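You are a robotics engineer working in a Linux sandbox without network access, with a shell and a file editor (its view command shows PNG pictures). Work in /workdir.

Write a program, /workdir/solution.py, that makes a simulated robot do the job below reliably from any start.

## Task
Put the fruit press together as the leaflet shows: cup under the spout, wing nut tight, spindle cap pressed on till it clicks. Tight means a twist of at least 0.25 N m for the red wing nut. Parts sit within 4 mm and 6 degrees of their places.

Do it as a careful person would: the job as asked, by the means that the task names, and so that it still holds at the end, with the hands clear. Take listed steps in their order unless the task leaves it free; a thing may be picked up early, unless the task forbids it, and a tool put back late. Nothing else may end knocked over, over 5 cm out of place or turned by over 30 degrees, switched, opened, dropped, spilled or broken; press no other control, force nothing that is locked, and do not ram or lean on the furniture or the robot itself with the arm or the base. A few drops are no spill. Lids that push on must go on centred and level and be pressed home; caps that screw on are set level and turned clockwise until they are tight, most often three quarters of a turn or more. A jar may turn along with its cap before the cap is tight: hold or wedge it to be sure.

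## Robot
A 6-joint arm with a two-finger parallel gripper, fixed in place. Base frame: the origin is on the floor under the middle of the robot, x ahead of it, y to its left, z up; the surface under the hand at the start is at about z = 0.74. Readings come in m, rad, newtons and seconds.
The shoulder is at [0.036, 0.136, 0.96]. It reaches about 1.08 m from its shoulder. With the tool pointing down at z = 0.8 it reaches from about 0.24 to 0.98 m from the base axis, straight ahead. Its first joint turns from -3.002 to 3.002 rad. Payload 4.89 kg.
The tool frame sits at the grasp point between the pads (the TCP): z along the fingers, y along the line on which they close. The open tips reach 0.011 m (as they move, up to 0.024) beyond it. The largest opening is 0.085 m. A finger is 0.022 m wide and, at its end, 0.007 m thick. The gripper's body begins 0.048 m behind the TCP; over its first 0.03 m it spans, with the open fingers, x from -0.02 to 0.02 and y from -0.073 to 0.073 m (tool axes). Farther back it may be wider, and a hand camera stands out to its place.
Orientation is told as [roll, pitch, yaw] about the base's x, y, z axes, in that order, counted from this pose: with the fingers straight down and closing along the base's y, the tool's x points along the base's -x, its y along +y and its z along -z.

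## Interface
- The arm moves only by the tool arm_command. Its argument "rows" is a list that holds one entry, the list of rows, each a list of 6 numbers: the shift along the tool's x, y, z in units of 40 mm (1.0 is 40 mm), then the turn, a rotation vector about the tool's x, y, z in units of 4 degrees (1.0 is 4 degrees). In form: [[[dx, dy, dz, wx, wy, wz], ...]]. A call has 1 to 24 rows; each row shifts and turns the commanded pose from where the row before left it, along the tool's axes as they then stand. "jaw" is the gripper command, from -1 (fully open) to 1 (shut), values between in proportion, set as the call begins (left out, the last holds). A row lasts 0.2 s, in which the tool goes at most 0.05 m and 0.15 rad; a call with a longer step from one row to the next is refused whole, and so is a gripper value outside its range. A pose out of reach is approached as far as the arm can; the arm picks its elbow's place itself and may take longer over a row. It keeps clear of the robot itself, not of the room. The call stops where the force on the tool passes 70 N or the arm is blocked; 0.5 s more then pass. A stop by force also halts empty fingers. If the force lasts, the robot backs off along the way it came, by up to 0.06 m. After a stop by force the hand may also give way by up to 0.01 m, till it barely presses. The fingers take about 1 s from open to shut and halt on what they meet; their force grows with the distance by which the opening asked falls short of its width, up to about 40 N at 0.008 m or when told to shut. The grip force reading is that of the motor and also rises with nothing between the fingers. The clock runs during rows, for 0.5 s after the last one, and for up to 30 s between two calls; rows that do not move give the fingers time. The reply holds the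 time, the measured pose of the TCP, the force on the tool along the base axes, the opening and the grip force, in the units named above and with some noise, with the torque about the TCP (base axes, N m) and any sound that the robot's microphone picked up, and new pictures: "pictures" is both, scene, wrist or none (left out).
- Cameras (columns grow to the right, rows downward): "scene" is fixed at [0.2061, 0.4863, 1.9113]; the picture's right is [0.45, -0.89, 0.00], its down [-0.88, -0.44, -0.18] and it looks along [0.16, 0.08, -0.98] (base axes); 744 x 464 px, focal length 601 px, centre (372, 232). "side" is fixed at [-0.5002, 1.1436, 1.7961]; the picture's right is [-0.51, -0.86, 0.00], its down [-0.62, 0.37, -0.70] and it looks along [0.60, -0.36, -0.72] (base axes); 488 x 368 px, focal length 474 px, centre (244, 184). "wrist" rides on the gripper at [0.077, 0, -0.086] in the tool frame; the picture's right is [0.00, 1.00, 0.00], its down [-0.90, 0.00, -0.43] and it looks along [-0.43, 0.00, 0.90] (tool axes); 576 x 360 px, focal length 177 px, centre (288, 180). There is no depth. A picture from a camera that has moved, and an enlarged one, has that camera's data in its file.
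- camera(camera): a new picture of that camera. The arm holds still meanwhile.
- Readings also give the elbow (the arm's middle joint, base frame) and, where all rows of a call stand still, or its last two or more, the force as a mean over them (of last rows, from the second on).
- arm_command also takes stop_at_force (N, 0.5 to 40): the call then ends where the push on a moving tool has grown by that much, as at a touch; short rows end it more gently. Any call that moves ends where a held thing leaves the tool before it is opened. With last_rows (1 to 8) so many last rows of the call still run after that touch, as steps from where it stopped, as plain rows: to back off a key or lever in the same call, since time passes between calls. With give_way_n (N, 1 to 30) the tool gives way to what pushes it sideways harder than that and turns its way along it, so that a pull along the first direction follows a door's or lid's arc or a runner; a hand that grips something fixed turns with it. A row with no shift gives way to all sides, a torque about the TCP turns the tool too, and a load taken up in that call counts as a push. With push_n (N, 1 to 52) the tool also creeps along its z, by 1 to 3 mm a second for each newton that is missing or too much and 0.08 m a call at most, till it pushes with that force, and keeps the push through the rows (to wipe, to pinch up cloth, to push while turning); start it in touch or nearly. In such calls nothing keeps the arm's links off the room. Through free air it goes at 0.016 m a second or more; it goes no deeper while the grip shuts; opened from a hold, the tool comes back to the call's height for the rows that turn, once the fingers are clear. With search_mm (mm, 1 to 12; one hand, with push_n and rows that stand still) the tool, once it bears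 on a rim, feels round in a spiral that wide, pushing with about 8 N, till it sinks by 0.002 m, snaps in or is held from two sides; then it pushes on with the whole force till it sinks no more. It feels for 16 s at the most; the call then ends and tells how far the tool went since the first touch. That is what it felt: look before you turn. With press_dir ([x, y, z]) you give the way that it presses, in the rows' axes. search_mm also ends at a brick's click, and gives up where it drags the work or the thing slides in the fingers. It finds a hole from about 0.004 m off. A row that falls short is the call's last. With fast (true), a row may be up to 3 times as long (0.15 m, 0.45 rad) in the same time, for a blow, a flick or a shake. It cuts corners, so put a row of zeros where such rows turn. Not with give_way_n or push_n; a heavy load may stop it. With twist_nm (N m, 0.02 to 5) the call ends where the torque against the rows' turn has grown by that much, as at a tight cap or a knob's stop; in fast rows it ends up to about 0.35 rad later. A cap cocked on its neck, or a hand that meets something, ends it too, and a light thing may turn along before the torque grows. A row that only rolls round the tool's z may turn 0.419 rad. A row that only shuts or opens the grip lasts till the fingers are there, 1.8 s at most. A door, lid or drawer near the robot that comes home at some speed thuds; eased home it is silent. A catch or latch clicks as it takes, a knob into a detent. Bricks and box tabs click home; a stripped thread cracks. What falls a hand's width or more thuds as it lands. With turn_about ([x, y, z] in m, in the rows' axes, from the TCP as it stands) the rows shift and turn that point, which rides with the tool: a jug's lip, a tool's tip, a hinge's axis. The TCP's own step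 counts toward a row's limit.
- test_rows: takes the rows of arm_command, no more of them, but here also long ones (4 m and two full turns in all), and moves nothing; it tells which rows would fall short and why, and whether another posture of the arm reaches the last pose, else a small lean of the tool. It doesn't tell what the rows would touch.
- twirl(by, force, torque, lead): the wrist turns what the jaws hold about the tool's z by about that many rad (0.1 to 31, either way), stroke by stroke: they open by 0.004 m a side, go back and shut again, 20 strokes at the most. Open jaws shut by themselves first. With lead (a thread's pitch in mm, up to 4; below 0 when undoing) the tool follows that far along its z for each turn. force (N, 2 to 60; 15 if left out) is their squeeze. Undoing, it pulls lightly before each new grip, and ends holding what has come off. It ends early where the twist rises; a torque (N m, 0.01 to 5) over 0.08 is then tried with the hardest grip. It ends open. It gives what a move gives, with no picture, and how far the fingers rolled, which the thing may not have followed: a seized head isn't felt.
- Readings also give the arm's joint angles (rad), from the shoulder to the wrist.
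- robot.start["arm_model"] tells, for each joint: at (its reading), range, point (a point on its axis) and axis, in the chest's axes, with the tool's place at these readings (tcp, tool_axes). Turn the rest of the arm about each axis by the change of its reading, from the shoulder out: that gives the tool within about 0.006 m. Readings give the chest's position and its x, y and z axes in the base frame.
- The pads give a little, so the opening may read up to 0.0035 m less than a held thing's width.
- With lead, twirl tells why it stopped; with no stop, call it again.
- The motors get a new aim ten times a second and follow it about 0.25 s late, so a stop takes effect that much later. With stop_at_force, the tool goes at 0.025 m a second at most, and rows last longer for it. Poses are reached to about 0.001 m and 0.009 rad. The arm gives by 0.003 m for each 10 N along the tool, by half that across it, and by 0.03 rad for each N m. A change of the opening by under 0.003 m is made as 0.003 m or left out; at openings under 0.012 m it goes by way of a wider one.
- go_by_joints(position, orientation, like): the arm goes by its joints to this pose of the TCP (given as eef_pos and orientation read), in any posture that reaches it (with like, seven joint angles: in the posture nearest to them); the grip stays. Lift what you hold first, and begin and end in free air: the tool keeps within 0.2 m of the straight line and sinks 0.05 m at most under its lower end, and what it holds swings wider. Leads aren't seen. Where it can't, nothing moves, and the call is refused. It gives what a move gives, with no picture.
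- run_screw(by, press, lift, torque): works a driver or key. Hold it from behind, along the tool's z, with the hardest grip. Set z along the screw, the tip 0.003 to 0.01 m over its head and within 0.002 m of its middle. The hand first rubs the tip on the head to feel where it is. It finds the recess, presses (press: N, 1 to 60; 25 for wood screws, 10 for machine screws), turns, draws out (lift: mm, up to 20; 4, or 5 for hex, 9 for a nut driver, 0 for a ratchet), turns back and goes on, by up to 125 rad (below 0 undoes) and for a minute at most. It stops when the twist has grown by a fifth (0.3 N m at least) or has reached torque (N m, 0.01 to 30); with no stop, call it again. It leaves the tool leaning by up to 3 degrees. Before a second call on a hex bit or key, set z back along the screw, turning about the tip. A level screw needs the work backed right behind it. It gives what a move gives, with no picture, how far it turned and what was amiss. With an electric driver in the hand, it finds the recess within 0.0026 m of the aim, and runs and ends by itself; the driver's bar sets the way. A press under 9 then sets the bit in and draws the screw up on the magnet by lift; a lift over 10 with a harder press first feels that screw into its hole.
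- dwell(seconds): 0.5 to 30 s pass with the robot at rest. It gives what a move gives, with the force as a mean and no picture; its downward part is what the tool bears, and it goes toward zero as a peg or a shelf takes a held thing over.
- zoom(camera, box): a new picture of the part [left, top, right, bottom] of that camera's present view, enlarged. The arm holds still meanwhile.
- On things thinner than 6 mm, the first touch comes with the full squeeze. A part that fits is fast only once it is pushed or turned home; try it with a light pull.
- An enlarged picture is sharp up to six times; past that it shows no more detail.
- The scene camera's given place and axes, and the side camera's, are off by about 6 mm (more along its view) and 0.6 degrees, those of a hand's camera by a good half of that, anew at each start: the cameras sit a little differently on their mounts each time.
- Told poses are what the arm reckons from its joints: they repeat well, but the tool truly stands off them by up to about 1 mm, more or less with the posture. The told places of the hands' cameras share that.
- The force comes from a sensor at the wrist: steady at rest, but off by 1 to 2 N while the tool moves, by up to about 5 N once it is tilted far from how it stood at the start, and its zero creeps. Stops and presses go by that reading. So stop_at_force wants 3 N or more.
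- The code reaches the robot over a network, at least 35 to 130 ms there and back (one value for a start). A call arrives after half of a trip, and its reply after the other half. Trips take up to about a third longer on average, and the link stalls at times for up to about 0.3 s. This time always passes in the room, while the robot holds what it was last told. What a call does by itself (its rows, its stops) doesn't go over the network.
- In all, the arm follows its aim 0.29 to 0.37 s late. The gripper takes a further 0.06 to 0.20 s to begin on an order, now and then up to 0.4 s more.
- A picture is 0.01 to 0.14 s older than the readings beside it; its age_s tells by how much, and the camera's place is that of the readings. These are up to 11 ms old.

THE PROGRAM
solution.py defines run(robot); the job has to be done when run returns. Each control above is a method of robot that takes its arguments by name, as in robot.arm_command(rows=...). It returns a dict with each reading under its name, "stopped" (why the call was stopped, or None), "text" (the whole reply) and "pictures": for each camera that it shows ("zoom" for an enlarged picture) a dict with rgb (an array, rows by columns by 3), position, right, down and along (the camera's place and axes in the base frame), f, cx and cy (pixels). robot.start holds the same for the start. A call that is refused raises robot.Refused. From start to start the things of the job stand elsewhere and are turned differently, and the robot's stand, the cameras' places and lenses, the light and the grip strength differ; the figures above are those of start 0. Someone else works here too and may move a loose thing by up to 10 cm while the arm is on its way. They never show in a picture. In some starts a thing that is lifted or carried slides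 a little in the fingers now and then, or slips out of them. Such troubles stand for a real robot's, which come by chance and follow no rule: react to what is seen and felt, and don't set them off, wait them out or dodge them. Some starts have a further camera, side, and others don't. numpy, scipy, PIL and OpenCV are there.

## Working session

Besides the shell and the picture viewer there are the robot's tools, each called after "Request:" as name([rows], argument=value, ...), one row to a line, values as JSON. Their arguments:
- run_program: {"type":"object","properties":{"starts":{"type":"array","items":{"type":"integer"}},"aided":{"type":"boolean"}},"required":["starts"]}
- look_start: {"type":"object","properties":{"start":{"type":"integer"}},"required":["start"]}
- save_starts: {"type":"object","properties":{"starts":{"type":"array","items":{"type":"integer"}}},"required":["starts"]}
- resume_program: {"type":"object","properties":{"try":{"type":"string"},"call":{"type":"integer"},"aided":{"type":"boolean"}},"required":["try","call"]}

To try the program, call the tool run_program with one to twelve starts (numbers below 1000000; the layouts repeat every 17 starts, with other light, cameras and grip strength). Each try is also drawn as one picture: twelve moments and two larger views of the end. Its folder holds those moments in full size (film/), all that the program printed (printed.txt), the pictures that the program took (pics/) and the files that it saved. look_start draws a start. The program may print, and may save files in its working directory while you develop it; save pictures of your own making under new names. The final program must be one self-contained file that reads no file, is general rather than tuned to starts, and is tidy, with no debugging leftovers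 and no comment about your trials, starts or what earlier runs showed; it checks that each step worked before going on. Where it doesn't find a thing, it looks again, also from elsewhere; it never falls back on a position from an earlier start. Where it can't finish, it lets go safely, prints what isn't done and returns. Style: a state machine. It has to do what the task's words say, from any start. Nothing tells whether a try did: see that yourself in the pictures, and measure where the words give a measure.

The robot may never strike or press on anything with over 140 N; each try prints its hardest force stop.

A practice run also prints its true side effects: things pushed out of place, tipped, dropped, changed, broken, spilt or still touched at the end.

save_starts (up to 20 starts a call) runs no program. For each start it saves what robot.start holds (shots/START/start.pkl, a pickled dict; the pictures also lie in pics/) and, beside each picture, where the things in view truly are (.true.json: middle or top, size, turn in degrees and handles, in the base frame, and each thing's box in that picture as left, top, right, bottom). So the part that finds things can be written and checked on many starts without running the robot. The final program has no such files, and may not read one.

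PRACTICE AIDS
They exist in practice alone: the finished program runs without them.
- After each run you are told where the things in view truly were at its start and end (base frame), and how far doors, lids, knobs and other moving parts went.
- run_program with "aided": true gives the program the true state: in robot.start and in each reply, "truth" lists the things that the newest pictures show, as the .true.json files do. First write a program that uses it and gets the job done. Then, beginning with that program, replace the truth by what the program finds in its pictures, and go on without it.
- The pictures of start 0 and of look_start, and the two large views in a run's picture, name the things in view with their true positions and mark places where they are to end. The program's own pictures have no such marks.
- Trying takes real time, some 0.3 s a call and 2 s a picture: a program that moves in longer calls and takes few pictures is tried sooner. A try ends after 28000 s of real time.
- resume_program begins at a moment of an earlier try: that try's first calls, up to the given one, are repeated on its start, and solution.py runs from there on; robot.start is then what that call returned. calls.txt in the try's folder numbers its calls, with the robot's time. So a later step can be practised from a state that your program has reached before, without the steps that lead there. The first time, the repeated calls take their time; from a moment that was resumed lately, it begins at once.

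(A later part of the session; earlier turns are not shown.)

```bash
cd /workdir; cat src/30_robot_model.py src/40_vision.py
```

```text
# ---------------------------------------------------------------- the robot's build

SHOULDER = np.array([60.0, 0.0, 960.0])
UPPER_ARM, FOREARM, SIDE_OFFSET, WRIST_LINK, TOOL_LENGTH = 425.0, 392.0, 134.0, 100.0, 242.0
REACH = 811.0
ROLL_RANGE = 2.95
FULL_OPENING = 85.3
CAMERA_MOUNT = pose((76.7, 0, -86.0), (0, -np.arcsin(0.4303), 0)) @ flat(0, 0, 0, np.pi / 2)

Posture = namedtuple('Posture', 'swing stretch roll joints')


def posture(tool):
    """The arm for a tool pose: first joint, distance from shoulder to wrist, last joint, and where the joints lie."""
    wrist = tool[:3, 3] - TOOL_LENGTH * tool[:3, 2] - SHOULDER
    swing = np.arctan2(wrist[1], wrist[0]) - np.arcsin(SIDE_OFFSET / max(np.hypot(*wrist[:2]), SIDE_OFFSET))
    side = heading(swing + np.pi / 2)
    back = unit(np.cross(side, tool[:3, 2]))
    knuckle = wrist + WRIST_LINK * back
    end = knuckle - SIDE_OFFSET * side
    stretch = np.linalg.norm(end)
    along = min((UPPER_ARM ** 2 - FOREARM ** 2 + stretch ** 2) / (2 * stretch), UPPER_ARM)
    elbow = (along * end + np.sqrt(UPPER_ARM ** 2 - along ** 2) * np.cross(end, side)) / stretch
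    roll = -np.arctan2(np.cross(tool[:3, 0], back) @ tool[:3, 2], tool[:3, 0] @ back)
    return Posture(swing, stretch, roll, SHOULDER + np.array([wrist + 90 * tool[:3, 2], wrist, knuckle, end, elbow]))


def reachable(tool):
    arm = posture(tool)
    return 300 < arm.stretch < REACH and abs(arm.roll) < ROLL_RANGE and tool[2, 2] < -0.4


def drawn_in(tool):
    """The pose, moved toward the robot as far as it takes to reach it."""
    for _ in range(100):
        arm = posture(tool)
        if arm.stretch < REACH:
            break
        tool = shifted(tool, -4 * heading(arm.swing))
    return tool


def fingertip(opening):
    """How far the fingers' ends lie beyond the TCP."""
    return np.sqrt(57.5 ** 2 - (37 - (FULL_OPENING - opening) / 2) ** 2) - 33


@functools.lru_cache(maxsize=None)
def hand_shape(opening):
    half, tip = opening / 2, fingertip(opening)

    def link(first, last, radius, depths):
        return [(side * depth, y + radius * np.cos(a), z + radius * np.sin(a)) for side in (-1, 1)
                for (y, z), depth in zip((first, last), depths) for a in (np.arange(8) + 0.5) * np.pi / 4]

    pad = [(side * x, y, z) for side in (-1, 1) for y in (half, half + 6.6)
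           for x, z in ((11, tip - 37.5), (11, tip - 2.5), (8.5, tip))]
    joint, pin = (half + 8.3, tip - 44.5), (half + 26, tip - 50.5)
    finger = [pad, box((-7.3, 7.3), (half + 6.6, half + 13.8), (tip - 38, tip - 6)), link(joint, pin, 6, (7.5, 7.5)),
              link(joint, (13.2, -77.5), 6, (13.5, 20)), link(pin, (61, tip - 94 - opening / 15), 6, (13, 13))]
    body = [np.vstack([box((-12, 12), (-22, 22), (-49,)), box((-24, 24), (-42, 42), (-83, -100))]),
            lathe([(38, -95), (38, -150)], 12), box((-54, -32), (-17, 17), (-121, -82))]
    stalk = [box((30, 95), (-13, 13), (-125, -88))]
    return Shape(black=around(finger, 2) + body, camera=stalk)
# ---------------------------------------------------------------- seeing

# Bounds on log(red / green), log(blue / green) and log(brightness), each counted from the room's grey.
COLOURS = {
    'red': ((0.6, -0.5, -2.5), (2.5, 0.25, 1)),
    'blue': ((-2, 0.15, -3.5), (-0.1, 2, 1)),
    'oak': ((0.17, -0.6, -1.8), (0.42, -0.26, 0.3)),
    'walnut': ((0.18, -0.33, -1.8), (0.55, -0.09, 0.1)),
    'pine': ((0.05, -0.4, -1), (0.21, -0.15, 0.7)),
    'white': ((-0.08, -0.16, 0.05), (0.1, 0.05, 2)),
    'ink': ((0.02, -0.6, -2), (2.5, -0.07, 0.15)),
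    'iron': ((-0.12, -0.1, -1.6), (0.1, 0.14, -0.27)),
    'black': ((-0.25, -0.3, -9), (0.25, 0.3, -1.1)),
}

# How far a thing may stand from where it is thought to be, along and about its pivot's axes, and which three of
# these six ways are searched.
Play = namedtuple('Play', 'spread ways')
ON_TABLE = Play(np.array([15, 15, 0.01, 1e-4, 1e-4, 0.2]), [0, 1, 5])
IN_HAND = Play(np.array([4, 1, 4, 0.03, 0.1, 0.03]), [0, 2, 4])
SEATED = Play(np.array([1.5, 1.5, 0.01, 0.01, 0.01, 0.05]), [0, 1, 5])
ANY_WAY = Play(np.array([6, 6, 6, 0.08, 0.08, 0.15]), [0, 1, 2])
CAMERA_PLAY = np.array([4, 4, 4, 0.007, 0.007, 0.007])

Sighting = namedtuple('Sighting', 'mark thing')
LIKELY = 0.3


def grey_of(picture):
    return np.median(np.log(picture['rgb'].reshape(-1, 3) + 6.0), axis=0)


def camera_pose(picture):
    axes = Rotation.from_matrix(np.c_[picture['right'], picture['down'], picture['along']])
    return pose(1000 * np.asarray(picture['position']), axes.as_rotvec())


def sample(image, pixels):
    """The image's values at sub-pixel places of any array shape; 0 outside it."""
    rows = pixels.reshape(len(pixels), -1, 2).astype(np.float32)
    return cv2.remap(image, rows, None, cv2.INTER_LINEAR).reshape(pixels.shape[:-1] + image.shape[2:])


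class View:
    """A picture, its camera, and the things such as the hand that stand in its way."""

    def __init__(self, picture, correction, grey, screens=()):
        self.place = camera_pose(picture) @ correction
        self.focal, self.centre = picture['f'], np.array([picture['cx'], picture['cy']]) - 0.5
        self.rgb, self.grey, self.screens = picture['rgb'].astype(np.float32), grey, list(screens)
        self.size = np.array(self.rgb.shape[1::-1])
        self.edges, self.colour = map(functools.lru_cache(maxsize=None), (self.edges, self.colour))
        logs = cv2.GaussianBlur(np.log(self.rgb + 20), (0, 0), 0.9)
        self.slopes = cv2.Sobel(logs, -1, 1, 0, scale=0.1125), cv2.Sobel(logs, -1, 0, 1, scale=0.1125)

    @property
    def eye(self):
        return self.place[:3, 3]

    def project(self, points):
        local = carry(inverse(self.place), points)
        return local[..., :2] / np.maximum(local[..., 2:], 1.0) * self.focal + self.centre

    def rays(self, pixels):
        rays = np.c_[(pixels - self.centre) / self.focal, np.ones(len(pixels))] @ self.place[:3, :3].T
        return rays / np.linalg.norm(rays, axis=1)[:, None]

    def shows(self, pixels):
        return ((pixels > 3) & (pixels < self.size - 4)).all(-1)

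    def scale(self, thing):
        """Pixels to the mm at a thing."""
        return self.focal / np.linalg.norm(thing.middle - self.eye)

    def edges(self, blur):
        """Per pixel, the edges' direction there as cosine and sine of the doubled angle, times their clearness."""
        along_x, along_y = self.slopes
        doubled = np.dstack([(along_y ** 2 - along_x ** 2).sum(2), -2 * (along_x * along_y).sum(2)])
        return cv2.GaussianBlur(doubled / (np.linalg.norm(doubled, axis=2, keepdims=True) + 0.05 ** 2), (0, 0), blur)

    def colour(self, name):
        logs = np.log(cv2.GaussianBlur(self.rgb, (0, 0), 1) + 6) - self.grey
        tones = logs @ np.array([[1, -1, 0], [0, -1, 1], [1 / 3, 1 / 3, 1 / 3]]).T
        return cv2.inRange(tones, *COLOURS[name]).astype(np.float32) / 255

    def cover(self, things):
        """A mask of the pixels that these things and the screens fill."""
        mask = np.zeros(self.rgb.shape[:2], np.uint8)
        for thing in list(things) + self.screens:
            for corners in (carry(thing.place, solid) for solid in thing.shape.solids):
                if ((corners - self.eye) @ self.place[:3, 2]).min() > 10:
                    cv2.fillConvexPoly(mask, cv2.convexHull(np.round(self.project(corners)).astype(np.int32)), 1)
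        return mask

    def unhidden(self, points, others):
        """Which of the points lie in the picture with nothing in front of them."""
        free = self.shows(self.project(points))
        away = np.linalg.norm(points - self.eye, axis=1)
        rays = (points - self.eye) / away[:, None]
        for other in self.screens + list(others):
            to = other.middle - self.eye
            near = free & ((rays @ to) ** 2 > to @ to - other.shape.radius ** 2)
            if near.any():
                free[near] = other.cast(self.eye, rays[near])[0] > away[near] - 1.5
        return free


class Outline:
    """Points on those edges of a thing that a view shows, in the thing's own frame."""

    def __init__(self, view, thing, others=(), most=500, spacing=3):
        self.view, self.thing = view, thing
        shape, eye = thing.shape, carry(inverse(thing.place), view.eye)
        first, last = shape.corners[shape.edge_ends.T]
        facing = np.einsum('ekc,ec->ek', shape.edge_normals, eye - first) > 0
        sharp = shape.edge_normals.prod(1).sum(1) < 0.93
        edges = np.flatnonzero((facing[:, 0] != facing[:, 1]) | (sharp & facing.any(1)))
        first, span = first[edges], (last - first)[edges]
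        lengths = np.linalg.norm(np.cross(span, first - eye), axis=1) / ((first - eye) ** 2).sum(1) * view.focal
        ends = np.cumsum(lengths)
        marks = np.arange(1, ends[-1], max(spacing, ends[-1] / most / 4))
        k = np.searchsorted(ends, marks)
        points, span = first[k] + span[k] * (1 - (ends[k] - marks) / lengths[k])[:, None], span[k]

        # An edge is real, and not a seam between two solids, where depth or slope differs on its two sides.
        side = np.cross(points - eye, span)
        side *= 0.04 / np.linalg.norm(side, axis=1)[:, None]
        rays = np.vstack([points + side, points - side]) - eye
        away = np.linalg.norm(rays, axis=1)
        depth, normal, _ = shape.cast(eye, rays / away[:, None])
        behind, normal = (depth - away).reshape(2, -1), normal.reshape(2, -1, 3)
        real = (abs(behind.min(0)) < 0.6) & ((behind.max(0) > 2) | (normal.prod(0).sum(1) < 0.87))
        points, span = points[real], span[real]
        seen = view.unhidden(carry(thing.place, points), [other for other in others if other is not thing])
        self.points, self.tangents = points[seen], span[seen] / np.linalg.norm(span[seen], axis=1)[:, None]
        self.seen = seen.sum() / max(len(seen), 1)

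    def pixels(self):
        """Where the points lie in the picture, and the edges' normals there."""
        pixels = self.view.project(carry(self.thing.place, self.points))
        along = self.view.project(carry(self.thing.place, self.points + 0.01 * self.tangents)) - pixels
        return pixels, along[:, ::-1] * (-1, 1) / (np.linalg.norm(along, axis=1)[:, None] + 1e-12)

    def match(self, reach):
        """For each point: the picture's normal, how many pixels along it the real edge lies, and its weight."""
        pixels, normals = self.pixels()
        steps = np.arange(-2 * reach, 2 * reach + 0.1, 0.5)
        line = pixels[:, None] + steps[:, None] * normals[:, None]
        beside = 1.5 * normals[:, None, ::-1] * (-1, 1)
        slopes = [sum(sample(slope, line + k * beside) for k in (-1, 0, 1)) / 3 for slope in self.view.slopes]
        profile = np.linalg.norm(slopes[0] * normals[:, :1, None] + slopes[1] * normals[:, 1:, None], axis=-1)
        aligned = (profile ** 2 / (np.square(slopes).sum((0, 3)) + 1e-9))[:, 1:-1] ** 4
        left, here, right = profile[:, :-2], profile[:, 1:-1], profile[:, 2:]
        peak = (here >= left) * (here > right) * aligned
        merit = peak * here / (here + 0.08) * np.exp(-0.5 * (steps[1:-1] / reach) ** 2)
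        best = np.arange(len(merit)), merit.argmax(1)
        left, here, right = left[best], here[best], right[best]
        offsets = steps[1:-1][best[1]] + 0.25 * ((left - right) / np.minimum(left - 2 * here + right, -1e-9)).clip(-1, 1)
        return normals, offsets, peak[best] * here ** 2 / (here ** 2 + 0.03 ** 2)

    def support(self):
        """The share of the outline under which the picture has an edge."""
        if len(self.points) < 8:
            return 0.0
        leeway = max(1.0, 0.5 * self.view.scale(self.thing))
        _, offsets, weights = self.match(leeway)
        return np.mean(np.exp(-(offsets / leeway) ** 4) * np.sqrt(weights))


def fit(things, views, others, play, reaches=(1.5, 1, 0.7, 0.5), camera_play=None):
    """Moves the things till their outlines lie on the views' edges, which are sought within each reach in turn.

    With camera_play the views' common camera moves too, and its move is returned."""
    def states():
        return [thing.place @ thing.pivot for thing in things] + [camera]

    camera = np.eye(4)
    priors = states()
    spreads = np.concatenate([play.spread] * len(things) + [np.full(6, 1e-9) if camera_play is None else camera_play])
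    for turn, reach in enumerate(reaches):
        if turn % 3 == 0:
            outlines = [(i, Outline(view, thing, others)) for i, thing in enumerate(things) for view in views]
        moved = [inverse(prior) @ now for prior, now in zip(priors, states())]
        normal = np.diag(spreads ** -2.0)
        pull = -np.concatenate([np.r_[T[:3, 3], turn_of(T)] for T in moved]) / spreads ** 2
        for i, outline in outlines:
            if len(outline.points) < 8:
                continue
            view, thing = outline.view, outline.thing
            pixels = np.clip(reach * view.scale(thing), 1.2, 30)
            across, offsets, weights = outline.match(pixels)
            weights *= (1 + (offsets / (0.7 * pixels)) ** 2) ** -2 / pixels ** 2
            relative = inverse(view.place) @ thing.place
            local = carry(relative, outline.points)
            rate = np.c_[across, -(across * local[:, :2]).sum(1) / local[:, 2]] * view.focal / local[:, 2:]
            own = rate @ (relative @ thing.pivot)[:3, :3]
            levers = carry(inverse(thing.pivot), outline.points)
            slope = np.c_[own, np.cross(levers, own), -rate, -np.cross(local, rate)]
            index = np.r_[6 * i:6 * i + 6, -6:0]
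            normal[np.ix_(index, index)] += slope.T @ (slope * weights[:, None])
            pull[index] += slope.T @ (weights * offsets)
        *steps, camera_step = [pose(s[:3], s[3:]) for s in np.linalg.solve(normal, pull).reshape(-1, 6)]
        for thing, step in zip(things, steps):
            thing.place = thing.place @ thing.pivot @ step @ inverse(thing.pivot)
        camera = camera @ camera_step
        for view in views:
            view.place = view.place @ camera_step
    return camera


def settle(thing, view, others, play, span):
    """Searches within a span, from coarse to fine, for the place at which the outline meets the most edges."""
    outline, spacing, scale = Outline(view, thing, others, most=200), span / 3, view.scale(thing)
    points = carry(inverse(thing.pivot), outline.points)
    grid = np.zeros((343, 6))
    grid[:, play.ways] = list(itertools.product(range(-3, 4), repeat=3))
    grid[:, 3:] /= max(40, np.linalg.norm(points, axis=1).max(initial=0))
    while len(points) >= 8 and spacing > max(0.4, 0.4 / scale):
        steps = spacing * grid
        moved = points @ Rotation.from_rotvec(-steps[:, 3:]).as_matrix() + steps[:, None, :3]
        edges = sample(view.edges(np.ceil(spacing * scale) / 2), view.project(carry(thing.place @ thing.pivot, moved)))
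        merit = -((edges @ (1, -1j)) * (outline.pixels()[1] @ (1, 1j)) ** 2).real.mean(1)
        best = steps[np.argmax(merit - 1e-4 * np.linalg.norm(grid, axis=1))]
        thing.place = thing.place @ thing.pivot @ pose(best[:3], best[3:]) @ inverse(thing.pivot)
        spacing /= 3


def surface(view, thing, others=(), most=60):
    """Points on the thing's visible surface, and the names of their colours."""
    corners = view.project(thing.corners).clip(0, view.size)
    pixels = np.stack(np.meshgrid(*np.linspace(corners.min(0), corners.max(0), most).T), -1).reshape(-1, 2)
    rays = view.rays(pixels)
    depth, _, solid = thing.cast(view.eye, rays)
    hit = (solid >= 0) & np.isin(thing.shape.colours[solid], list(COLOURS))
    points, names = view.eye + rays[hit] * depth[hit, None], thing.shape.colours[solid[hit]]
    seen = view.unhidden(points, [other for other in others if other is not thing])
    return points[seen], names[seen]


def colour_share(view, thing, others=()):
    """The share of the thing's visible surface that has the right colour."""
    points, names = surface(view, thing, others, 30)
    right = [sample(view.colour(name), view.project(points[names == name])).sum() for name in set(names)]
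    return sum(right) / max(len(points), 1)


def marks_from_above(thing, step):
    """What the thing shows from straight above: per channel, points about its middle and their values."""
    size = int(2 * thing.shape.radius / step) + 4
    above = dict(position=(thing.middle + 1e4 * Z) / 1000, right=X, down=-Y, along=-Z, f=1e4 / step,
                 cx=size / 2 + 4, cy=size / 2 + 4, rgb=np.zeros((size + 8, size + 8, 3)))
    view = View(above, np.eye(4), 0)
    points, names = surface(view, thing)
    marks = {name: (points[names == name], np.ones((names == name).sum()) / (names == name).sum() / len(set(names))) for name in set(names)}
    outline = Outline(view, thing, spacing=0.7)
    along = outline.tangents @ thing.place[:3, :3].T @ (1, 1j, 0)
    marks['edge'] = carry(thing.place, outline.points), along ** 2 / len(along)
    return {name: (points - thing.middle * (1, 1, 0), values) for name, (points, values) in marks.items()}


def guesses(view, thing, known, area, step, count):
    """The places in an area (centre, radius) where the view's colours and edges best resemble the thing's."""
    half = int(thing.shape.radius / step) + 2
    cells = int(area[1] / step) + half
    offsets = np.arange(-cells, cells + 1) * step
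    ground = np.stack(np.meshgrid(area[0][0] + offsets, area[0][1] + offsets, [0]), -1)[:, :, 0]
    unexplained = 1 - view.cover(known)
    blur = step * view.focal / np.linalg.norm(view.eye - (*area[0][:2], TABLE)) / 2

    def plan(name, height):
        pixels = view.project(ground + height * Z)
        if name != 'edge':
            image = sample(view.colour(name) * unexplained, pixels)
            return image - 0.8 * cv2.GaussianBlur(image, (0, 0), half / 3)
        edges = sample(view.edges(blur) * unexplained[..., None], pixels) @ (1, 1j)
        x_axis = np.gradient(pixels, axis=1) @ (1, 1j)
        return max(1, blur) * edges * np.exp(-2j * np.angle(x_axis))

    turns = thing.kind.turns if tilt_of(thing.place) < 0.3 else 1
    yaws = wrap(np.arange(0, 40, turns or 40) * np.pi / 20) / (turns or 1)
    if thing.kind is LEAFLET:
        yaws = np.arctan2(area[0][1], area[0][0]) + np.linspace(-0.9, 0.9, 29)
    merit = np.zeros((len(yaws),) + ground.shape[:2], np.float32)
    for name, (points, values) in marks_from_above(thing, step).items():
        levels = np.round(points[:, 2] / (4 * step))
        for level in set(levels):
            image, layer = plan(name, points[levels == level, 2].mean()), levels == level
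            for i, yaw in enumerate(yaws):
                column, row, _ = np.round(carry(flat(0, 0, 0, yaw), points[layer]) / step + half).astype(int).T
                kernel = np.zeros((2 * half + 1,) * 2, complex)
                np.add.at(kernel, (row, column), values[layer] * np.exp(2j * yaw * (name == 'edge')))
                merit[i] += cv2.filter2D(np.float32(image.real), -1, kernel.real)
                if name == 'edge':
                    merit[i] -= cv2.filter2D(np.float32(image.imag), -1, kernel.imag)

    merit *= np.hypot(*np.meshgrid(offsets, offsets)) < area[1]
    found = []
    while len(found) < count and merit.max() > 0.15:
        i, row, column = np.unravel_index(merit.argmax(), merit.shape)
        found.append(flat(*ground[row, column, :2], 0, yaws[i]) @ shifted(thing.place, -thing.middle * (1, 1, 0)))
        apart = abs(np.arange(len(yaws)) - i)
        merit[np.ix_(np.minimum(apart, len(yaws) - apart) <= len(yaws) // 8,
                     abs(offsets - offsets[row]) < half * step / 2, abs(offsets - offsets[column]) < half * step / 2)] = 0
    return found


def likeness(view, thing, others):
    """From 0 to 1, how well the view bears out that the thing is at its place."""
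    outline = Outline(view, thing, others)
    return outline.support() * np.sqrt(colour_share(view, thing, others)) * min(1, 2 * outline.seen)


def refined(view, thing, others, play, span):
    """A copy of the thing, fitted to the view within a span of its place, with its likeness."""
    trial = copy.copy(thing)
    settle(trial, view, others, play, span)
    fit([trial], [view], others, play)
    if not thing.kind.turns:
        trial.place = trial.place @ flat(0, 0, 0, -yaw_of(inverse(thing.place) @ trial.place))
    return Sighting(likeness(view, trial, others), trial)


def detect(view, thing, known, area, count=5):
    """Sightings of a resting thing wherever in the area the view may show it."""
    step = max(2.0, thing.shape.radius / 25)
    return [refined(view, thing.at(place), known, ON_TABLE, max(1.5 * step, 0.08 * thing.shape.radius))
            for place in guesses(view, thing, known, area, step, count)]


def likeliest(sightings):
    return max(sightings, key=lambda sighting: sighting.mark)
```

```bash
cd /workdir; cat src/50_planning.py src/60_arm.py src/65_world.py
```

```text
# ---------------------------------------------------------------- planning

# How the hand holds a part: the tool's pose in the part's frame, the pinch, and how far the tool leans.
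Hold = namedtuple('Hold', 'tool pinch pitch')
LET_GO = 3.5


def hand_at(tool, opening):
    return Thing(hand_shape(round(opening)), tool)


def room(tool, opening, things, load=None, within=25):
    """The least room that the hand, the arm and a held thing (placed in the tool's frame) have among the things."""
    joints = posture(tool).joints
    arm = np.vstack([np.linspace(a, b, 6) for a, b in zip(joints, joints[1:])])
    moving = [hand_at(tool, opening)] + ([load.at(tool @ load.place)] if load else [])
    least = min([arm[:, 2].min() - 65 - TABLE] + [part.corners[:, 2].min() - TABLE for part in moving])
    for thing in things:
        least = min([least, thing.distance(arm, within + 65) - 65] + [part.apart(thing, within) for part in moving])
    return least


def holds(kind, pitches):
    for pinch, pitch, flip in itertools.product(kind.pinches, pitches, (1, -1)):
        down = carry(pose(turn=pitch * pinch.across), pinch.down)
        corner = max(10 * np.cos(pitch) + 8.5 * abs(np.sin(pitch)), 7.5 * np.cos(pitch) + 11 * abs(np.sin(pitch)))
        pad_middle = pinch.tip - corner * pinch.down
        yield Hold(frame(pad_middle - (fingertip(pinch.width) - 10) * down, flip * pinch.across, down), pinch, pitch)


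def awkwardness(tool, opening, lift, things):
    """What it costs to put the hand there and to lift it so high; infinite if it can't be done."""
    if not (reachable(tool) and reachable(shifted(tool, lift * Z))):
        return np.inf
    free, arm = room(tool, opening, things, within=15), posture(tool)
    return 6 / (free + 1) + max(0, arm.stretch - 760) / 40 + 0.2 * abs(arm.roll) if free > 0.3 else np.inf


def best_hold(thing, goals, hover, things):
    """The least awkward hold that serves both where the thing lies and at one of the goals, with that goal."""
    options = []
    for pitches in np.radians([0]), np.radians([-15, 15]), np.radians([-30, 30]), np.radians([-45, 45]):
        costs = {}
        for hold in holds(thing.kind, pitches):
            cost = 6 * abs(hold.pitch) + awkwardness(thing.place @ hold.tool, hold.pinch.opening, 25, things)
            for goal in goals if cost < np.inf else ():
                key = tuple(np.round(goal @ hold.tool, 2).ravel())
                if key not in costs:
                    costs[key] = awkwardness(goal @ hold.tool, hold.pinch.width + LET_GO, hover, things)
                options.append((cost + costs[key], hold, goal))
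        cost, hold, goal = min(options, key=lambda option: option[0], default=(np.inf, None, None))
        if cost < 6 * (max(pitches) + 0.5):
            break
    return (hold, goal) if cost < np.inf else None


def swing(start, end):
    """Poses along an arc round the shoulder that turn the wrist the way round in which its range allows."""
    first, last = posture(start), posture(end)
    sweep = wrap(last.swing - first.swing)
    twist = first.roll - last.roll
    unswung = turned(turned(end, -twist * Z, end[:3, 3]), -sweep * Z, SHOULDER)
    count = int(max(gap(start, end)[0] / 40, (abs(sweep + twist) + gap(start, unswung)[1]) / 0.14)) + 1
    way = [(between(start, unswung, i / count), i / count) for i in range(count + 1)]
    return [drawn_in(turned(turned(T, share * twist * Z, T[:3, 3]), share * sweep * Z, SHOULDER)) for T, share in way]


def route(start, end, opening, things, load=None):
    """The lowest level way from above one pose to above another that passes clear of the things."""
    lowest = max(start[2, 3], end[2, 3])
    for height in np.arange(lowest, TABLE + 460, 25):
        way = swing(*(shifted(T, (height - T[2, 3]) * Z) for T in (start, end)))
        margins = np.minimum(18, 6 + np.array([min(gap(T, way[0])[0], gap(T, way[-1])[0]) for T in way]) / 4)
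        if all(room(T, opening, things, load, 20) > margin for T, margin in zip(way, margins)):
            return way
    return swing(*(shifted(T, (max(lowest, TABLE + 460) - T[2, 3]) * Z) for T in (start, end)))


def vantage(point, height, roll, things, lean=0.0):
    """A clear tool pose over a point, at least so high, with the wrist at about that roll."""
    outward = heading(np.arctan2(point[1], point[0]))
    level = frame((*point[:2], height), np.cross(Z, outward), -Z)
    level = turned(level, (posture(level).roll - roll) * Z, level[:3, 3])
    tool = turned(level, lean * np.cross(outward, Z), level[:3, 3])
    while room(drawn_in(tool), FULL_OPENING, things) < 20 and tool[2, 3] < TABLE + 460:
        tool = shifted(tool, 20 * Z)
    return drawn_in(tool)
# ---------------------------------------------------------------- the robot

STILL = [0.0] * 6
ROW_SECONDS = 0.2


class Interrupted(Exception):
    """A move didn't get to its end, or a held part was lost."""


class Arm:
    """Moves the tool by poses. `tool` is where it was last sent, set right by each picture of the wrist camera."""

    def __init__(self, robot):
        self.robot = robot
        self.note(robot.start)
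        self.tool = self.measured

    def note(self, reply):
        self.reply = reply
        axes = Rotation.from_euler('xyz', reply['orientation']) * Rotation.from_rotvec(np.pi * Y)
        self.measured = pose(1000 * np.array(reply['eef_pos']), axes.as_rotvec())
        self.opening = 1000 * reply['grip_width']
        self.force, self.torque = np.array(reply['force']), np.array(reply['wrist_torque'])

    def send(self, rows, **options):
        self.note(self.robot.arm_command(rows=[rows], **options))

    def follow(self, way, speed=220, spin=1.6, **options):
        """Goes through the poses at a speed in mm/s and rad/s. A move that feels its way tells if it got there."""
        steps = [self.tool]
        for target in way:
            start = steps[-1]
            distance, angle = gap(start, target)
            rolls = distance < 0.1 and start[:3, 2] @ target[:3, 2] > 0.999999
            turn = ROW_SECONDS * min(spin, 2.0 if rolls or options.get('fast') else 0.72)
            count = int(np.ceil(max(distance / (speed * ROW_SECONDS), angle / turn) - 1e-4))
            steps += [between(start, target, (i + 1) / count) for i in range(count)]
        for first in range(0, len(steps) - 1, 23):
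            part = steps[first:first + 24]
            moves = [inverse(a) @ b for a, b in zip(part, part[1:])]
            self.send([[*map(float, T[:3, 3] / 40), *map(float, turn_of(T) / np.radians(4))] for T in moves] + [STILL],
                      **options)
            distance, angle = gap(self.measured, part[-1])
            if self.reply['stopped'] or distance > 8 or angle > 0.06:
                self.tool = self.measured
                if options.keys() & {'stop_at_force', 'twist_nm'}:
                    return False
                raise Interrupted(self.reply['stopped'] or 'the arm fell short')
            self.tool = part[-1]
        return True

    def move(self, target, **options):
        return self.follow([target], **options)

    def rise(self, height, **options):
        """Straight up, and in toward the robot where the arm is too short for that."""
        count = int(height / 40) + 1
        self.follow([drawn_in(shifted(self.tool, height * (i + 1) / count * Z)) for i in range(count)], **options)

    def travel(self, target, things, load=None):
        """Up, across and down to the target, or as near to it as the arm reaches."""
        way = route(self.tool, target, self.opening, things, load)
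        ups = np.arange(0, way[0][2, 3] - self.tool[2, 3], 40)
        downs = np.arange(0, way[0][2, 3] - target[2, 3], 40)[::-1]
        self.follow([drawn_in(shifted(self.tool, up * Z)) for up in ups[1:]] + way
                    + [drawn_in(shifted(target, up * Z)) for up in downs])

    def open_to(self, opening):
        self.send([STILL], jaw=float(np.interp(opening, (0, 7.6, 20.8, 42.8, FULL_OPENING), (1, 0.8, 0.5, 0, -1))))


class Cameras:
    def __init__(self, robot, arm):
        self.robot, self.arm = robot, arm
        self.whole = robot.start['pictures']
        self.corrections = {name: np.eye(4) for name in self.whole}
        self.greys = {name: grey_of(picture) for name, picture in self.whole.items()}

    def look(self, name, points=None):
        """A new view from that camera, enlarged to frame the points if there are any."""
        if points is None:
            picture = self.robot.camera(camera=name)['pictures'][name]
        else:
            whole = View(self.whole[name], self.corrections[name], 0)
            if name == 'wrist':
                whole.place = self.arm.tool @ CAMERA_MOUNT @ self.corrections[name]
            pixels = whole.project(points).clip(0, whole.size)
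            size = whole.size * np.clip((np.ptp(pixels, axis=0) / whole.size).max(), 0.3, 1)
            corner = np.clip((pixels.min(0) + pixels.max(0) - size) / 2, 0, whole.size - size)
            picture = self.robot.zoom(camera=name, box=[int(v) for v in (*corner, *(corner + size))])['pictures']['zoom']
        if name == 'wrist':
            self.arm.tool = camera_pose(picture) @ inverse(CAMERA_MOUNT)
        return View(picture, self.corrections[name], self.greys[name], [hand_at(self.arm.tool, self.arm.opening)])


def about(things, margin):
    """Points that frame the things with a margin."""
    corners = np.vstack([thing.corners[::max(1, len(thing.corners) // 100)] for thing in things])
    return np.vstack([corners + margin * heading(a) for a in np.arange(4) * np.pi / 2])
# ---------------------------------------------------------------- what is known of the table

MOVED = 125.0


class World:
    """The things that have been found, with their places."""

    def __init__(self):
        self.things, self.footprints, self.mirages = [], [], []

    def all_of(self, kind):
        return [thing for thing in self.things if thing.kind is kind]

    def first(self, kind):
        return self.all_of(kind)[0]

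    def without(self, *things):
        return [thing for thing in self.things if thing not in things]

    def riders(self, base):
        return [rider for thing in self.things if thing.carrier is base for rider in [thing] + self.riders(thing)]

    def put(self, base, place):
        """Notes a new place for a thing and for all that rides on it."""
        move = place @ inverse(base.place)
        for thing in [base] + self.riders(base):
            thing.place = move @ thing.place

    def forget(self, thing):
        """Strikes out a thing that isn't where it was thought to be."""
        self.things = self.without(thing, *self.riders(thing))

    def spot(self, kind, sights, count):
        """Adds the likeliest things of a kind that the views, each with its area, show, till there are so many."""
        model = Thing(kind.shape, flat(0, 0, TABLE), kind)
        slots = RACK_SLOTS if kind is RACK else []
        model = joined(model, [Thing(STAVE.shape, model.place @ slot) for slot in slots])
        found = [sighting for view, area in sights for sighting in detect(view, model, self.things, area)]
        for mark, thing in sorted(found, key=lambda sighting: -sighting.mark):
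            if mark > LIKELY and len(self.all_of(kind)) < count and all(thing.apart(t, 1) > -3 for t in self.things):
                thing = Thing(kind.shape, thing.place, kind)
                self.things += [thing] + [Thing(STAVE.shape, thing.place @ slot, STAVE, thing) for slot in slots]
                self.footprints += list(thing.corners[:, :2])

    def locate(self, thing, view, span, radius=0, play=ON_TABLE):
        """Sets right the place of a thing and its riders, sought within a span and, with a radius, farther off.

        Tells whether the view shows it."""
        riders = self.riders(thing)
        group, others = joined(thing, riders), self.without(thing, *riders)
        found = [refined(view, group, others, play, span)]
        mark, best = likeliest(found + (detect(view, group, others, (group.middle, radius), 4) if radius else []))
        if mark > LIKELY:
            self.put(thing, best.place)
        return mark > LIKELY

    def watch(self, view, centre):
        """Checks the things round another one that the view shows, and finds those again that have been moved."""
        for thing in self.without(centre):
            near = thing.carrier is None and thing.kind is not LEAFLET and thing.apart(centre, 130) < 130
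            if near and view.shows(view.project(thing.corners)).mean() > 0.7 and not self.locate(thing, view, 12):
                self.locate(thing, view, 12, MOVED)

    def clearings(self, thing, spots, yaws):
        """Upright places for a thing, with its middle over one of the spots, on the table and clear of all else."""
        table = cv2.convexHull(np.float32(self.footprints))
        for spot, yaw in itertools.product(spots, yaws):
            there = thing.at(flat(*spot[:2], TABLE, yaw) @ pose(-thing.shape.middle * (1, 1, 0)))
            if (all(cv2.pointPolygonTest(table, corner[:2], True) > -5 for corner in there.corners[::5])
                    and all(there.apart(other, 30) > 15 for other in self.without(thing))):
                yield there.place
```

```bash
cd /workdir; cat src/70_job.py; cat dev/hooks.py; cat dev/build.sh dev/resume.py
```

```text
# ---------------------------------------------------------------- the job

# A step of the leaflet: the part, the part that it is set on, its place on that one, how far from that place it
# is aimed, and how high above it the part waits to be lined up. A step without a base sets a part down on the table.
Step = namedtuple('Step', 'name kind base place aim hover')

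STEPS = [Step('cup', CUP, STAND, flat(124, 0, 16), 1.2 * X, 93),
         Step('pan', PAN, STAND, flat(0, 0, 80), 0 * X, 142),
         Step('cage', CAGE, STAND, flat(0, 0, PAN_FLOOR), 0 * X, 34),
         *[Step(f'stave {i + 1}', STAVE, CAGE, flat(0, 0, 0, i * np.pi / 5) @ flat(STAVE_CIRCLE, 0, 0, np.pi / 2), 0 * X, 76)
           for i in range(10)],
         *[Step(f'board {i + 1}', BOARD, STAND, flat(0, 0, PAN_FLOOR, i * np.pi), 0.6 * X, 136) for i in range(2)],
         *[Step(f'block {i + 1}', BLOCK, STAND, flat(0, y, 120), 0 * X, 100) for i, y in enumerate((20, -20))],
         Step('plate', PLATE, STAND, flat(0, 0, 158), 0 * X, 63),
         Step('wing nut', NUT, STAND, flat(0, 0, 180), 0 * X, 41),
         Step('cap', CAP, STAND, flat(0, 0, SPINDLE_TOP - 11), 0 * X, 21)]

INVENTORY = {STAND: 1, RACK: 1, LEAFLET: 1, PAN: 1, CAGE: 1, CUP: 1, PLATE: 1, NUT: 1, BOARD: 2, BLOCK: 2, CAP: 1}
OVER_ALL = TABLE + SPINDLE_TOP + 18
EASY_REACH = 805.0
STROKE_END = 2.7


class GiveUp(Exception):
    """The job can't be finished."""


class Job:
    """A state machine: each state is a method that returns the next state, or None at the end."""

    def __init__(self, robot):
        self.robot, self.arm, self.world = robot, Arm(robot), World()
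        self.cameras = Cameras(robot, self.arm)
        self.fitted, self.tries, self.calibrated = {}, Counter(), False
        self.step = self.part = self.hold = self.goal = self.load = None
        scene = camera_pose(robot.start['pictures']['scene'])
        aim = scene[:3, 3] + scene[:3, 2] * (TABLE - scene[2, 3]) / scene[2, 2]
        self.bearing = np.arctan2(aim[1], aim[0])

    def run(self):
        state = self.survey
        while state:
            try:
                state = state()
            except Interrupted:
                state = self.recover

    def count(self, what, most):
        self.tries[what] += 1
        if self.tries[what] > most:
            raise GiveUp(f'{what} too often')

    def seat(self, step=None):
        step = step or self.step
        return self.world.first(step.base).place @ step.place if step.base else step.place

    def target(self, above):
        """The tool pose that puts the held part so high above its goal."""
        return shifted(self.seat() @ self.goal @ inverse(self.load.place), above * Z)

    def over(self, place, height=0.0):
        """The pose from which the hand looks at the part at that place: clear above it, and at least so high."""
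        tool = place @ self.hold.tool
        lowest = hand_at(tool, self.hold.pinch.width).corners[:, 2].min()
        lift = max(self.part.at(place).corners[:, 2].max() + 25, height) - lowest
        return drawn_in(tool @ pose(lift / tool[2, 2] * Z))

    def sights(self):
        """One set of views of the table after the other, each view with the area that it covers."""
        arm, cameras, things = self.arm, self.cameras, self.world.things
        arm.travel(vantage(SHOULDER + 500 * heading(self.bearing - 0.9), TABLE + 330, 0, things), things)
        centres = [760 * heading(self.bearing + side) + TABLE * Z for side in (-0.42, 0, 0.42)]
        self.whole = [(cameras.look('scene'), (centres[1], 650))]
        yield [(cameras.look('scene', [centre + 370 * heading(a) for a in range(6)]), (centre, 340)) for centre in centres]

    # The states.

    def survey(self):
        """Finds the things that aren't known."""
        world = self.world
        for sights in self.sights():
            for kind, count in INVENTORY.items():
                if len(world.all_of(kind)) < count:
                    world.spot(kind, self.whole if kind.shape.radius > 120 and kind is not PAN else sights, count)
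        return self.choose if self.calibrated else self.calibrate

    def calibrate(self):
        """Looks at the stand from four sides to learn how the wrist camera truly sits on the hand."""
        world, cameras, stand = self.world, self.cameras, self.world.first(STAND)
        surveyed, views = stand.place, []
        self.arm.open_to(FULL_OPENING)
        for roll, height in itertools.cycle(((-2.3, 360), (-0.8, 270), (0.8, 360), (2.3, 270))):
            self.count('looked at the stand', 14)
            self.arm.travel(vantage(stand.middle, TABLE + height, roll, world.things), world.things)
            before, view = stand.place, cameras.look('wrist', about([stand], 50))
            world.locate(stand, view, 15, MOVED)
            views = views + [view] if gap(before, stand.place)[0] < 20 else [view]
            if len(views) == 4:
                break
        fit([stand], views, world.things, ON_TABLE, (8, 6, 4))
        cameras.corrections['wrist'] = fit([stand], views, world.things, ON_TABLE, (6, 5, 4, 3, 2, 1.5, 1, 0.8), CAMERA_PLAY)
        if min(likeness(view, stand, world.things) for view in views) < LIKELY:
            cameras.corrections['wrist'] = np.eye(4)
            return self.calibrate
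        offset = (stand.place - surveyed)[:3, 3]
        if np.linalg.norm(offset) < 25:
            cameras.corrections['scene'] = pose(offset @ camera_pose(cameras.whole['scene'])[:3, :3])
            for thing in world.without(stand):
                thing.place = shifted(thing.place, offset)
        self.calibrated = True
        return self.choose

    def choose(self):
        """Takes up the leaflet's next step; of like steps, the farthest one first."""
        pending = [step for step in STEPS if step.name not in self.fitted]
        if not pending:
            return self.finish
        self.step = max((step for step in pending if step.kind is pending[0].kind),
                        key=lambda step: np.linalg.norm(self.seat(step)[:2, 3]))
        return self.plan

    def plan(self):
        """Chooses a part and a hold that suits both ends of its way; failing that, one to set it down better."""
        world, step = self.world, self.step
        free = [thing for thing in world.all_of(step.kind) if thing not in self.fitted.values()]
        free.sort(key=lambda thing: (thing is not self.part, np.linalg.norm(thing.middle[:2])))
        turns = step.kind.turns or 12
        goals = [self.seat() @ pose(step.aim, 2 * np.pi * i / turns * Z) for i in range(turns)]
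        for self.part in free:
            plan = best_hold(self.part, goals, step.hover, world.without(self.part))
            if plan:
                self.hold, goal = plan
                if step.kind is NUT:
                    goal = goal @ flat(0, 0, 0, posture(goal @ self.hold.tool).roll + STROKE_END)
                self.goal = inverse(self.seat()) @ goal
                return self.approach
        raise GiveUp('no hold')

    def approach(self):
        """From above all things, makes sure of the part and of what stands round it."""
        world, part = self.world, self.part
        self.count('went for the part', 8)
        self.arm.open_to(self.hold.pinch.opening)
        self.arm.travel(self.over(part.place, OVER_ALL), world.things)
        expected, base = part.place, part.carrier or part
        view = self.cameras.look('wrist', about([base], 110))
        if not (part.carrier and world.locate(base, view, 12) or world.locate(base, view, 12, MOVED)):
            raise GiveUp('part not seen')
        world.watch(view, base)
        distance, angle = gap(expected, part.place)
        cramped = awkwardness(part.place @ self.hold.tool, self.hold.pinch.opening, 25, world.without(part)) == np.inf
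        return self.choose if distance > 25 or angle > 0.15 or cramped else self.aim

    def aim(self):
        """From close by, measures the part's place."""
        part = self.part
        self.arm.move(self.over(part.place))
        view = self.cameras.look('wrist', about([part], 25))
        return self.grasp if self.world.locate(part, view, 4, play=SEATED if part.carrier else ON_TABLE) else self.approach

    def grasp(self):
        arm, part, pinch = self.arm, self.part, self.hold.pinch
        tool, over = part.place @ self.hold.tool, self.over(part.place)
        arm.move(between(over, tool, 17 / gap(over, tool)[0]), speed=80)
        arm.move(tool, stop_at_force=6)
        if gap(arm.tool, tool)[0] > 2.5:
            arm.move(over, speed=80)
            return self.approach
        arm.open_to(pinch.width - (4 if part.kind is CUP else 8))
        self.world.forget(part)
        part.carrier = None
        self.load = part.at(inverse(arm.tool) @ part.place)
        arm.rise(25, speed=40)
        return self.carry

    def carry(self):
        """Takes the part to above its goal, and makes sure of what stands there before it goes lower."""
        arm, world = self.arm, self.world
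        arm.travel(self.target(max(self.step.hover, OVER_ALL - self.seat()[2, 3] - 10)), world.things, self.load)
        if gap(arm.tool, self.target(self.step.hover))[0] > 4:
            stand = world.first(STAND)
            view = self.cameras.look('wrist', about([stand], 110))
            view.screens.append(self.load.at(arm.tool @ self.load.place))
            if not (world.locate(stand, view, 6) or world.locate(stand, view, 6, MOVED)):
                raise GiveUp('stand not seen')
            arm.travel(self.target(self.step.hover), world.things, self.load)
        return self.align

    def align(self):
        """Sees the part in the hand and its seat in one picture, and lines the two up."""
        arm, world, base = self.arm, self.world, self.world.first(self.step.base)
        self.count('lined the part up', 8)
        held = self.load.at(arm.tool @ self.load.place)
        view = self.cameras.look('wrist', about([held, held.at(self.seat())], 40))
        held.place = arm.tool @ self.load.place
        held.pivot = inverse(self.load.place) @ pose((fingertip(arm.opening) - 8) * Z)
        mark, held = likeliest([refined(view, held, world.things, IN_HAND, span) for span in (3, 12)])
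        self.load.place = inverse(arm.tool) @ held.place
        view.screens.append(held)
        world.locate(world.first(STAND), view, 4)
        if base.carrier:
            world.locate(base, view, 2, play=SEATED)
        distance, angle = gap(arm.tool, self.target(self.step.hover))
        arm.move(self.target(self.step.hover), speed=50, spin=0.3)
        return self.align if distance > 4 or angle > 0.05 else self.insert

    def insert(self):
        """Lowers the part till it bears on something, which has to be its seat."""
        arm = self.arm
        arm.move(self.target(4), speed=20, stop_at_force=5) and arm.move(self.target(-1.5), speed=8, stop_at_force=4)
        short = arm.measured[2, 3] - self.target(0)[2, 3]
        print('   short %.1f' % short)
        if self.step.kind in (NUT, CAP):
            return self.finish
        if short > 3:
            arm.rise(self.step.hover - short, speed=40)
            return self.align
        return self.release

    def release(self):
        arm, world, part, pinch = self.arm, self.world, self.part, self.hold.pinch
        openings = np.linspace(pinch.opening, pinch.width + LET_GO, 4)
        arm.open_to(next((opening for opening in openings if room(arm.tool, opening, world.things) > 3), openings[-1]))
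        part.place, part.carrier, self.load = self.seat() @ self.goal, world.first(self.step.base), None
        world.things.append(part)
        arm.rise(self.over(part.place)[2, 3] - arm.tool[2, 3], speed=50)
        return self.check

    def check(self):
        part = self.part
        view = self.cameras.look('wrist', about([part], 25))
        mark, seen = refined(view, part.at(part.place), self.world.without(part), ANY_WAY, 4)
        print('   check %.2f' % mark, fmt(inverse(part.place) @ seen.place))
        self.world.locate(part, view, 3, play=SEATED)
        self.fitted[self.step.name] = part
        self.tries.clear()
        return self.choose

    def recover(self):
        self.cameras.look('wrist')
        self.cameras.look('scene')
        raise GiveUp('interrupted')

    def finish(self):
        return None


def run(robot):
    Job(robot).run()
# ---- dev hooks
import pickle, time, os, sys, traceback, base64
np.set_printoptions(precision=2, suppress=True, linewidth=200)
DEV = dict(calls=0, n=0, job=None, views=[])
KNOWN = ('time_s', 'eef_pos', 'orientation', 'force', 'mean force', 'wrist_torque', 'grip_width', 'finger_force', 'joint angles', 'elbow', "joints allow a turn about the tool's z of", 'chest position', 'chest axes', 'truth', '')
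_log = []
_print = print
def print(*a, **k):
    line = ' '.join(str(x) for x in a); _log.append(line)
    if not line.startswith(' ') and not line.split(' #')[0].split(' ')[-1].isupper(): _print(line)
def fmt(T): return '[%.1f %.1f %.1f | %.1f %.1f %.1f]' % (*T[:3, 3], *np.degrees(turn_of(T)))
def _wrap_robot(robot):
    class R:
        start = robot.start; Refused = robot.Refused
        def __getattr__(s, n):
            f = getattr(robot, n)
            def g(**k):
                r = f(**k); DEV['calls'] += 1
                if 'truth' in r and r['truth']: DEV['truth'] = r['truth']
                if n in ('zoom', 'camera'): DEV['piccall'] = DEV['calls']
                else:
                    extra = {a: b for a, b in k.items() if a != 'rows'}
                    snd = [l for l in r['text'].split('\n') if l.split(':')[0] not in KNOWN]
                    snd = [l.replace('the force on the tool changed by as much as was asked', 'touch').replace("; the commanded pose now lies on the row's line, as far along as the tool got", '') for l in snd]
                    if r['stopped'] or snd or (extra and 'fast' not in extra) or DEV.get('verbose'):
                        print('   #%d t%.1f' % (DEV['calls'], r['time_s']), *('%s=%.2f' % x for x in extra.items() if x[0] != 'fast'), 'z%.1f' % (r['eef_pos'][2] * 1e3 - 740), 'F', r['force'], 'M', r['wrist_torque'], 'w%.1f/%.0fN' % (r['grip_width'] * 1e3, r['finger_force']), *snd, 'STOP' if r['stopped'] else '')
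                return r
            return g
    return R()
_look = Cameras.look
def look(self, name, points=None):
    v = _look(self, name, points); v.call = DEV['calls']; v.n = DEV['n']; DEV['n'] += 1; v.tool, v.opening = self.arm.tool, self.arm.opening; DEV['views'].append(v); return v
Cameras.look = look
def _overlay(v, things, name):
    DEV['shots'][v.call] = dict(name=name, n=v.n, place=v.place, grey=v.grey, tool=v.tool, opening=v.opening, things=[(t.kind.name, t.place) for t in things], held=[(t.kind.name, t.place) for t in v.screens if t.kind])
_likeness = likeness
def likeness(view, thing, others):
    m = _likeness(view, thing, others); DEV.setdefault('marks', []).append((thing.kind.name if thing.kind else '?', m)); return m
def dump(job, state):
    T = job.world.things + ([job.part] if job.part is not None and job.part not in job.world.things else [])
    ix = lambda t: None if t is None else T.index(t)
    return dict(state=state, things=[(t.kind.name, t.place, ix(t.carrier), t in job.world.things) for t in T], fitted={k: ix(v) for k, v in job.fitted.items()},
                part=ix(job.part), step=job.step and job.step.name, hold=job.hold and (job.hold.tool, tuple(job.hold.pinch), job.hold.pitch), goal=job.goal,
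                load=job.load and job.load.place, corr=job.cameras.corrections, greys=job.cameras.greys, tool=job.arm.tool, bearing=job.bearing,
                whole={k: {a: (b if a != 'rgb' else b.shape) for a, b in p.items()} for k, p in job.cameras.whole.items()},
                extra={k: v for k, v in vars(job).items() if k in ('calibrated', 'tries', 'turned', 'strokes')}, footprints=job.world.footprints)
def restore(job, d):
    K = {k.name: k for k in globals().values() if isinstance(k, Kind)}
    T = [Thing(K[n].shape, p, K[n]) for n, p, c, _ in d['things']]
    for t, (_, _, c, _) in zip(T, d['things']): t.carrier = None if c is None else T[c]
    job.world.things = [t for t, x in zip(T, d['things']) if x[3]]; job.fitted = {k: T[v] for k, v in d['fitted'].items()}
    job.part = None if d['part'] is None else T[d['part']]; job.step = next((s for s in STEPS if s.name == d['step']), None)
    job.hold = d['hold'] and Hold(d['hold'][0], Pinch(*d['hold'][1]), d['hold'][2]); job.goal = d['goal']
    job.load = None if d['load'] is None else job.part.at(d['load'])
    job.cameras.corrections, job.cameras.greys, job.arm.tool, job.bearing = d['corr'], d['greys'], d['tool'], d['bearing']
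    job.cameras.whole = {k: {**p, 'rgb': np.zeros(p['rgb'], np.uint8)} for k, p in d['whole'].items()}
    vars(job).update(d['extra']); job.world.footprints = d['footprints']
def truth_things(things):
    out = []
    for t in things:
        c = np.array(t['centre']) * 1e3; y = np.radians(t['yaw']); n = t['name']; z = t['foot_top_z'][0] * 1e3
        if n == 'press stand': y -= np.pi / 2; out.append((STAND, flat(*(c - 42 * heading(y))[:2], z, y), t))
        elif 'cup' in n: out.append((CUP, flat(*c[:2], z, y), t))
        elif 'pan' in n: y -= np.pi / 2; out.append((PAN, flat(*(c - 18.5 * heading(y))[:2], z, y), t))
        elif 'cage' in n: out.append((CAGE, flat(*c[:2], z, y + np.pi / 10), t))
        elif n == 'stave': out.append((STAVE, flat(*c[:2], z, y), t))
        elif 'board' in n: y += np.pi / 2; out.append((BOARD, flat(*(c - 28 * heading(y))[:2], z, y), t))
        elif 'block' in n: out.append((BLOCK, flat(*c[:2], z, y + np.pi / 2), t))
    return out
def _versus(job):
    s = ''; T = truth_things(DEV['truth']); L = job.world.all_of(STAND)[:1] + (job.world.all_of(CAGE)[:1] if 'cage' in job.fitted else [])
    if job.part is not None: L.append(job.part.at(job.arm.tool @ job.load.place) if job.load else job.part)
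    for t in L:
        c = [(np.linalg.norm(P[:3, 3] - t.place[:3, 3]), P, d) for k, P, d in T if k is t.kind]
        if c and min(c, key=lambda x: x[0])[0] < 30:
            _, P, d = min(c, key=lambda x: x[0])
            s += ' T%s(%.1f %.1f %.1f %.0f t%s)' % (t.kind.name, *(t.place - P)[:3, 3], np.degrees(wrap(yaw_of(t.place) - yaw_of(P), 2 * np.pi / (t.kind.turns or 1000))), d['tilt'])
    return s
def _traced(job, name):
    f = getattr(Job, name)
    def g():
        DEV['states'][DEV['calls']] = DEV['states'].get(DEV['calls']) or dump(job, name)
        DEV['views'].clear(); DEV['marks'] = []; t0 = time.process_time(); c0 = DEV['calls']
        before = {t: t.place for t in job.world.things}; load = job.load and job.load.place
        try: return f(job)
        finally:
            best = {}
            for k, m in DEV['marks']: best.setdefault(k, []).append(round(m, 2))
            s = '%s %s #%d-%d cpu%.1f' % (job.step.name if job.step else '', name.upper(), c0, DEV['calls'], time.process_time() - t0)
            s += ''.join(' %s:%s' % (k, ','.join('%.2f' % x for x in sorted(v)[::-1][:4])) for k, v in best.items())
            for t in job.world.things:
                if t in before and (t.carrier is None or t is job.part or t.kind is CAGE) and name != 'calibrate':
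                    if gap(before[t], t.place)[0] > .02 and not (t.carrier and np.allclose(inverse(before[t.carrier]) @ before[t], inverse(t.carrier.place) @ t.place, atol=1e-3)):
                        s += ' d%s%s' % (t.kind.name, fmt(inverse(before[t]) @ t.place))
            if name == 'plan' and job.hold: s += ' pitch %.0f tip %s roll %.1f/%.1f' % (np.degrees(job.hold.pitch), job.hold.pinch.tip, posture(job.part.place @ job.hold.tool).roll, posture(job.arm.tool).roll)
            if job.load and load is not None and not np.allclose(load, job.load.place): s += ' slide' + fmt(job.load.place @ inverse(load))
            if name == 'calibrate': s += ' cam' + fmt(job.cameras.corrections['wrist']) + ' stand' + fmt(job.world.all_of(STAND)[0].place)
            if name == 'survey': s += '\n' + '; '.join('%s %.0f %.0f %.0f' % (t.kind.name, *t.place[:2, 3], np.degrees(yaw_of(t.place))) for t in job.world.things if t.kind is not STAVE)
            if DEV.get('truth') and DEV['views']: s += _versus(job)
            if name != 'choose': print(s, flush=True)
            for v in DEV['views']: _overlay(v, job.world.things, '%s %s' % (job.step.name if job.step else '', name))
            if DEV.get('stop') and DEV['stop'](job, name): raise SystemExit
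    return g
def run(robot):
    DEV['states'] = {}; DEV['shots'] = {}
    r = _wrap_robot(robot)
    if DEV.get('resume'):
        d = pickle.loads(base64.b64decode(DEV['resume'])); DEV['calls'] = d['calls']
        r.start = {**robot.start, 'pictures': {k: {**p, 'rgb': np.zeros(p['rgb'], np.uint8)} for k, p in d['whole'].items()}}
        if 'eef_pos' not in r.start: r.start = {**r.dwell(seconds=0.5), 'pictures': r.start['pictures']}
    job = Job(r)
    for name in STATES: setattr(job, name, _traced(job, name))
    try:
        if DEV.get('resume'):
            restore(job, d); job.survey = getattr(job, DEV.get('state') or d['state'])
        job.run()
    except SystemExit: pass
    except Exception: print('!' + traceback.format_exc()[-700:])
    finally: open('log.txt', 'w').write('\n'.join(_log) + '\n'); _print('fitted', len(job.fitted)); pickle.dump(DEV['states'], open('states.pkl', 'wb')); pickle.dump(DEV['shots'], open('views.pkl', 'wb'))
STATES = [n for n in 'survey calibrate choose plan approach aim grasp carry align insert release check finish search screw tighten press retrieve recover'.split() if hasattr(Job, n)]
#!/bin/bash
# usage: dev/build.sh [extra dev files...]  -> solution.py (and dev/lib.py without the extras)
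cd /workdir
python3 - "$@" <<'P'
import sys,glob
parts=[open(f).read().strip('\n') for f in sorted(glob.glob('src/*.py'))]
lib='\n\n\n'.join(parts)+'\n'
open('dev/lib.py','w').write(lib)
open('solution.py','w').write(lib+''.join('\n\n'+open(f).read() for f in sys.argv[1:]))
P
python3 -m py_compile solution.py
# usage: resume.py run call [state] [extra python]  -> builds solution.py that resumes there
import sys,glob,pickle,base64,subprocess
r=glob.glob(f'/workdir/runs/{sys.argv[1]}*')[0]; S=pickle.load(open(r+'/states.pkl','rb')); c=int(sys.argv[2])
d=dict(S[c],calls=c)
s="DEV['resume'] = %r\n"%base64.b64encode(pickle.dumps(d))
if len(sys.argv)>3 and sys.argv[3]: s+="DEV['state'] = %r\n"%sys.argv[3]
if len(sys.argv)>4: s+=sys.argv[4]+'\n'
open('/workdir/dev/_resume.py','w').write(s)
subprocess.run(['/workdir/dev/build.sh','dev/hooks.py','dev/_resume.py']+sys.argv[5:]); print(r,c,d['state'],d['step'])
```

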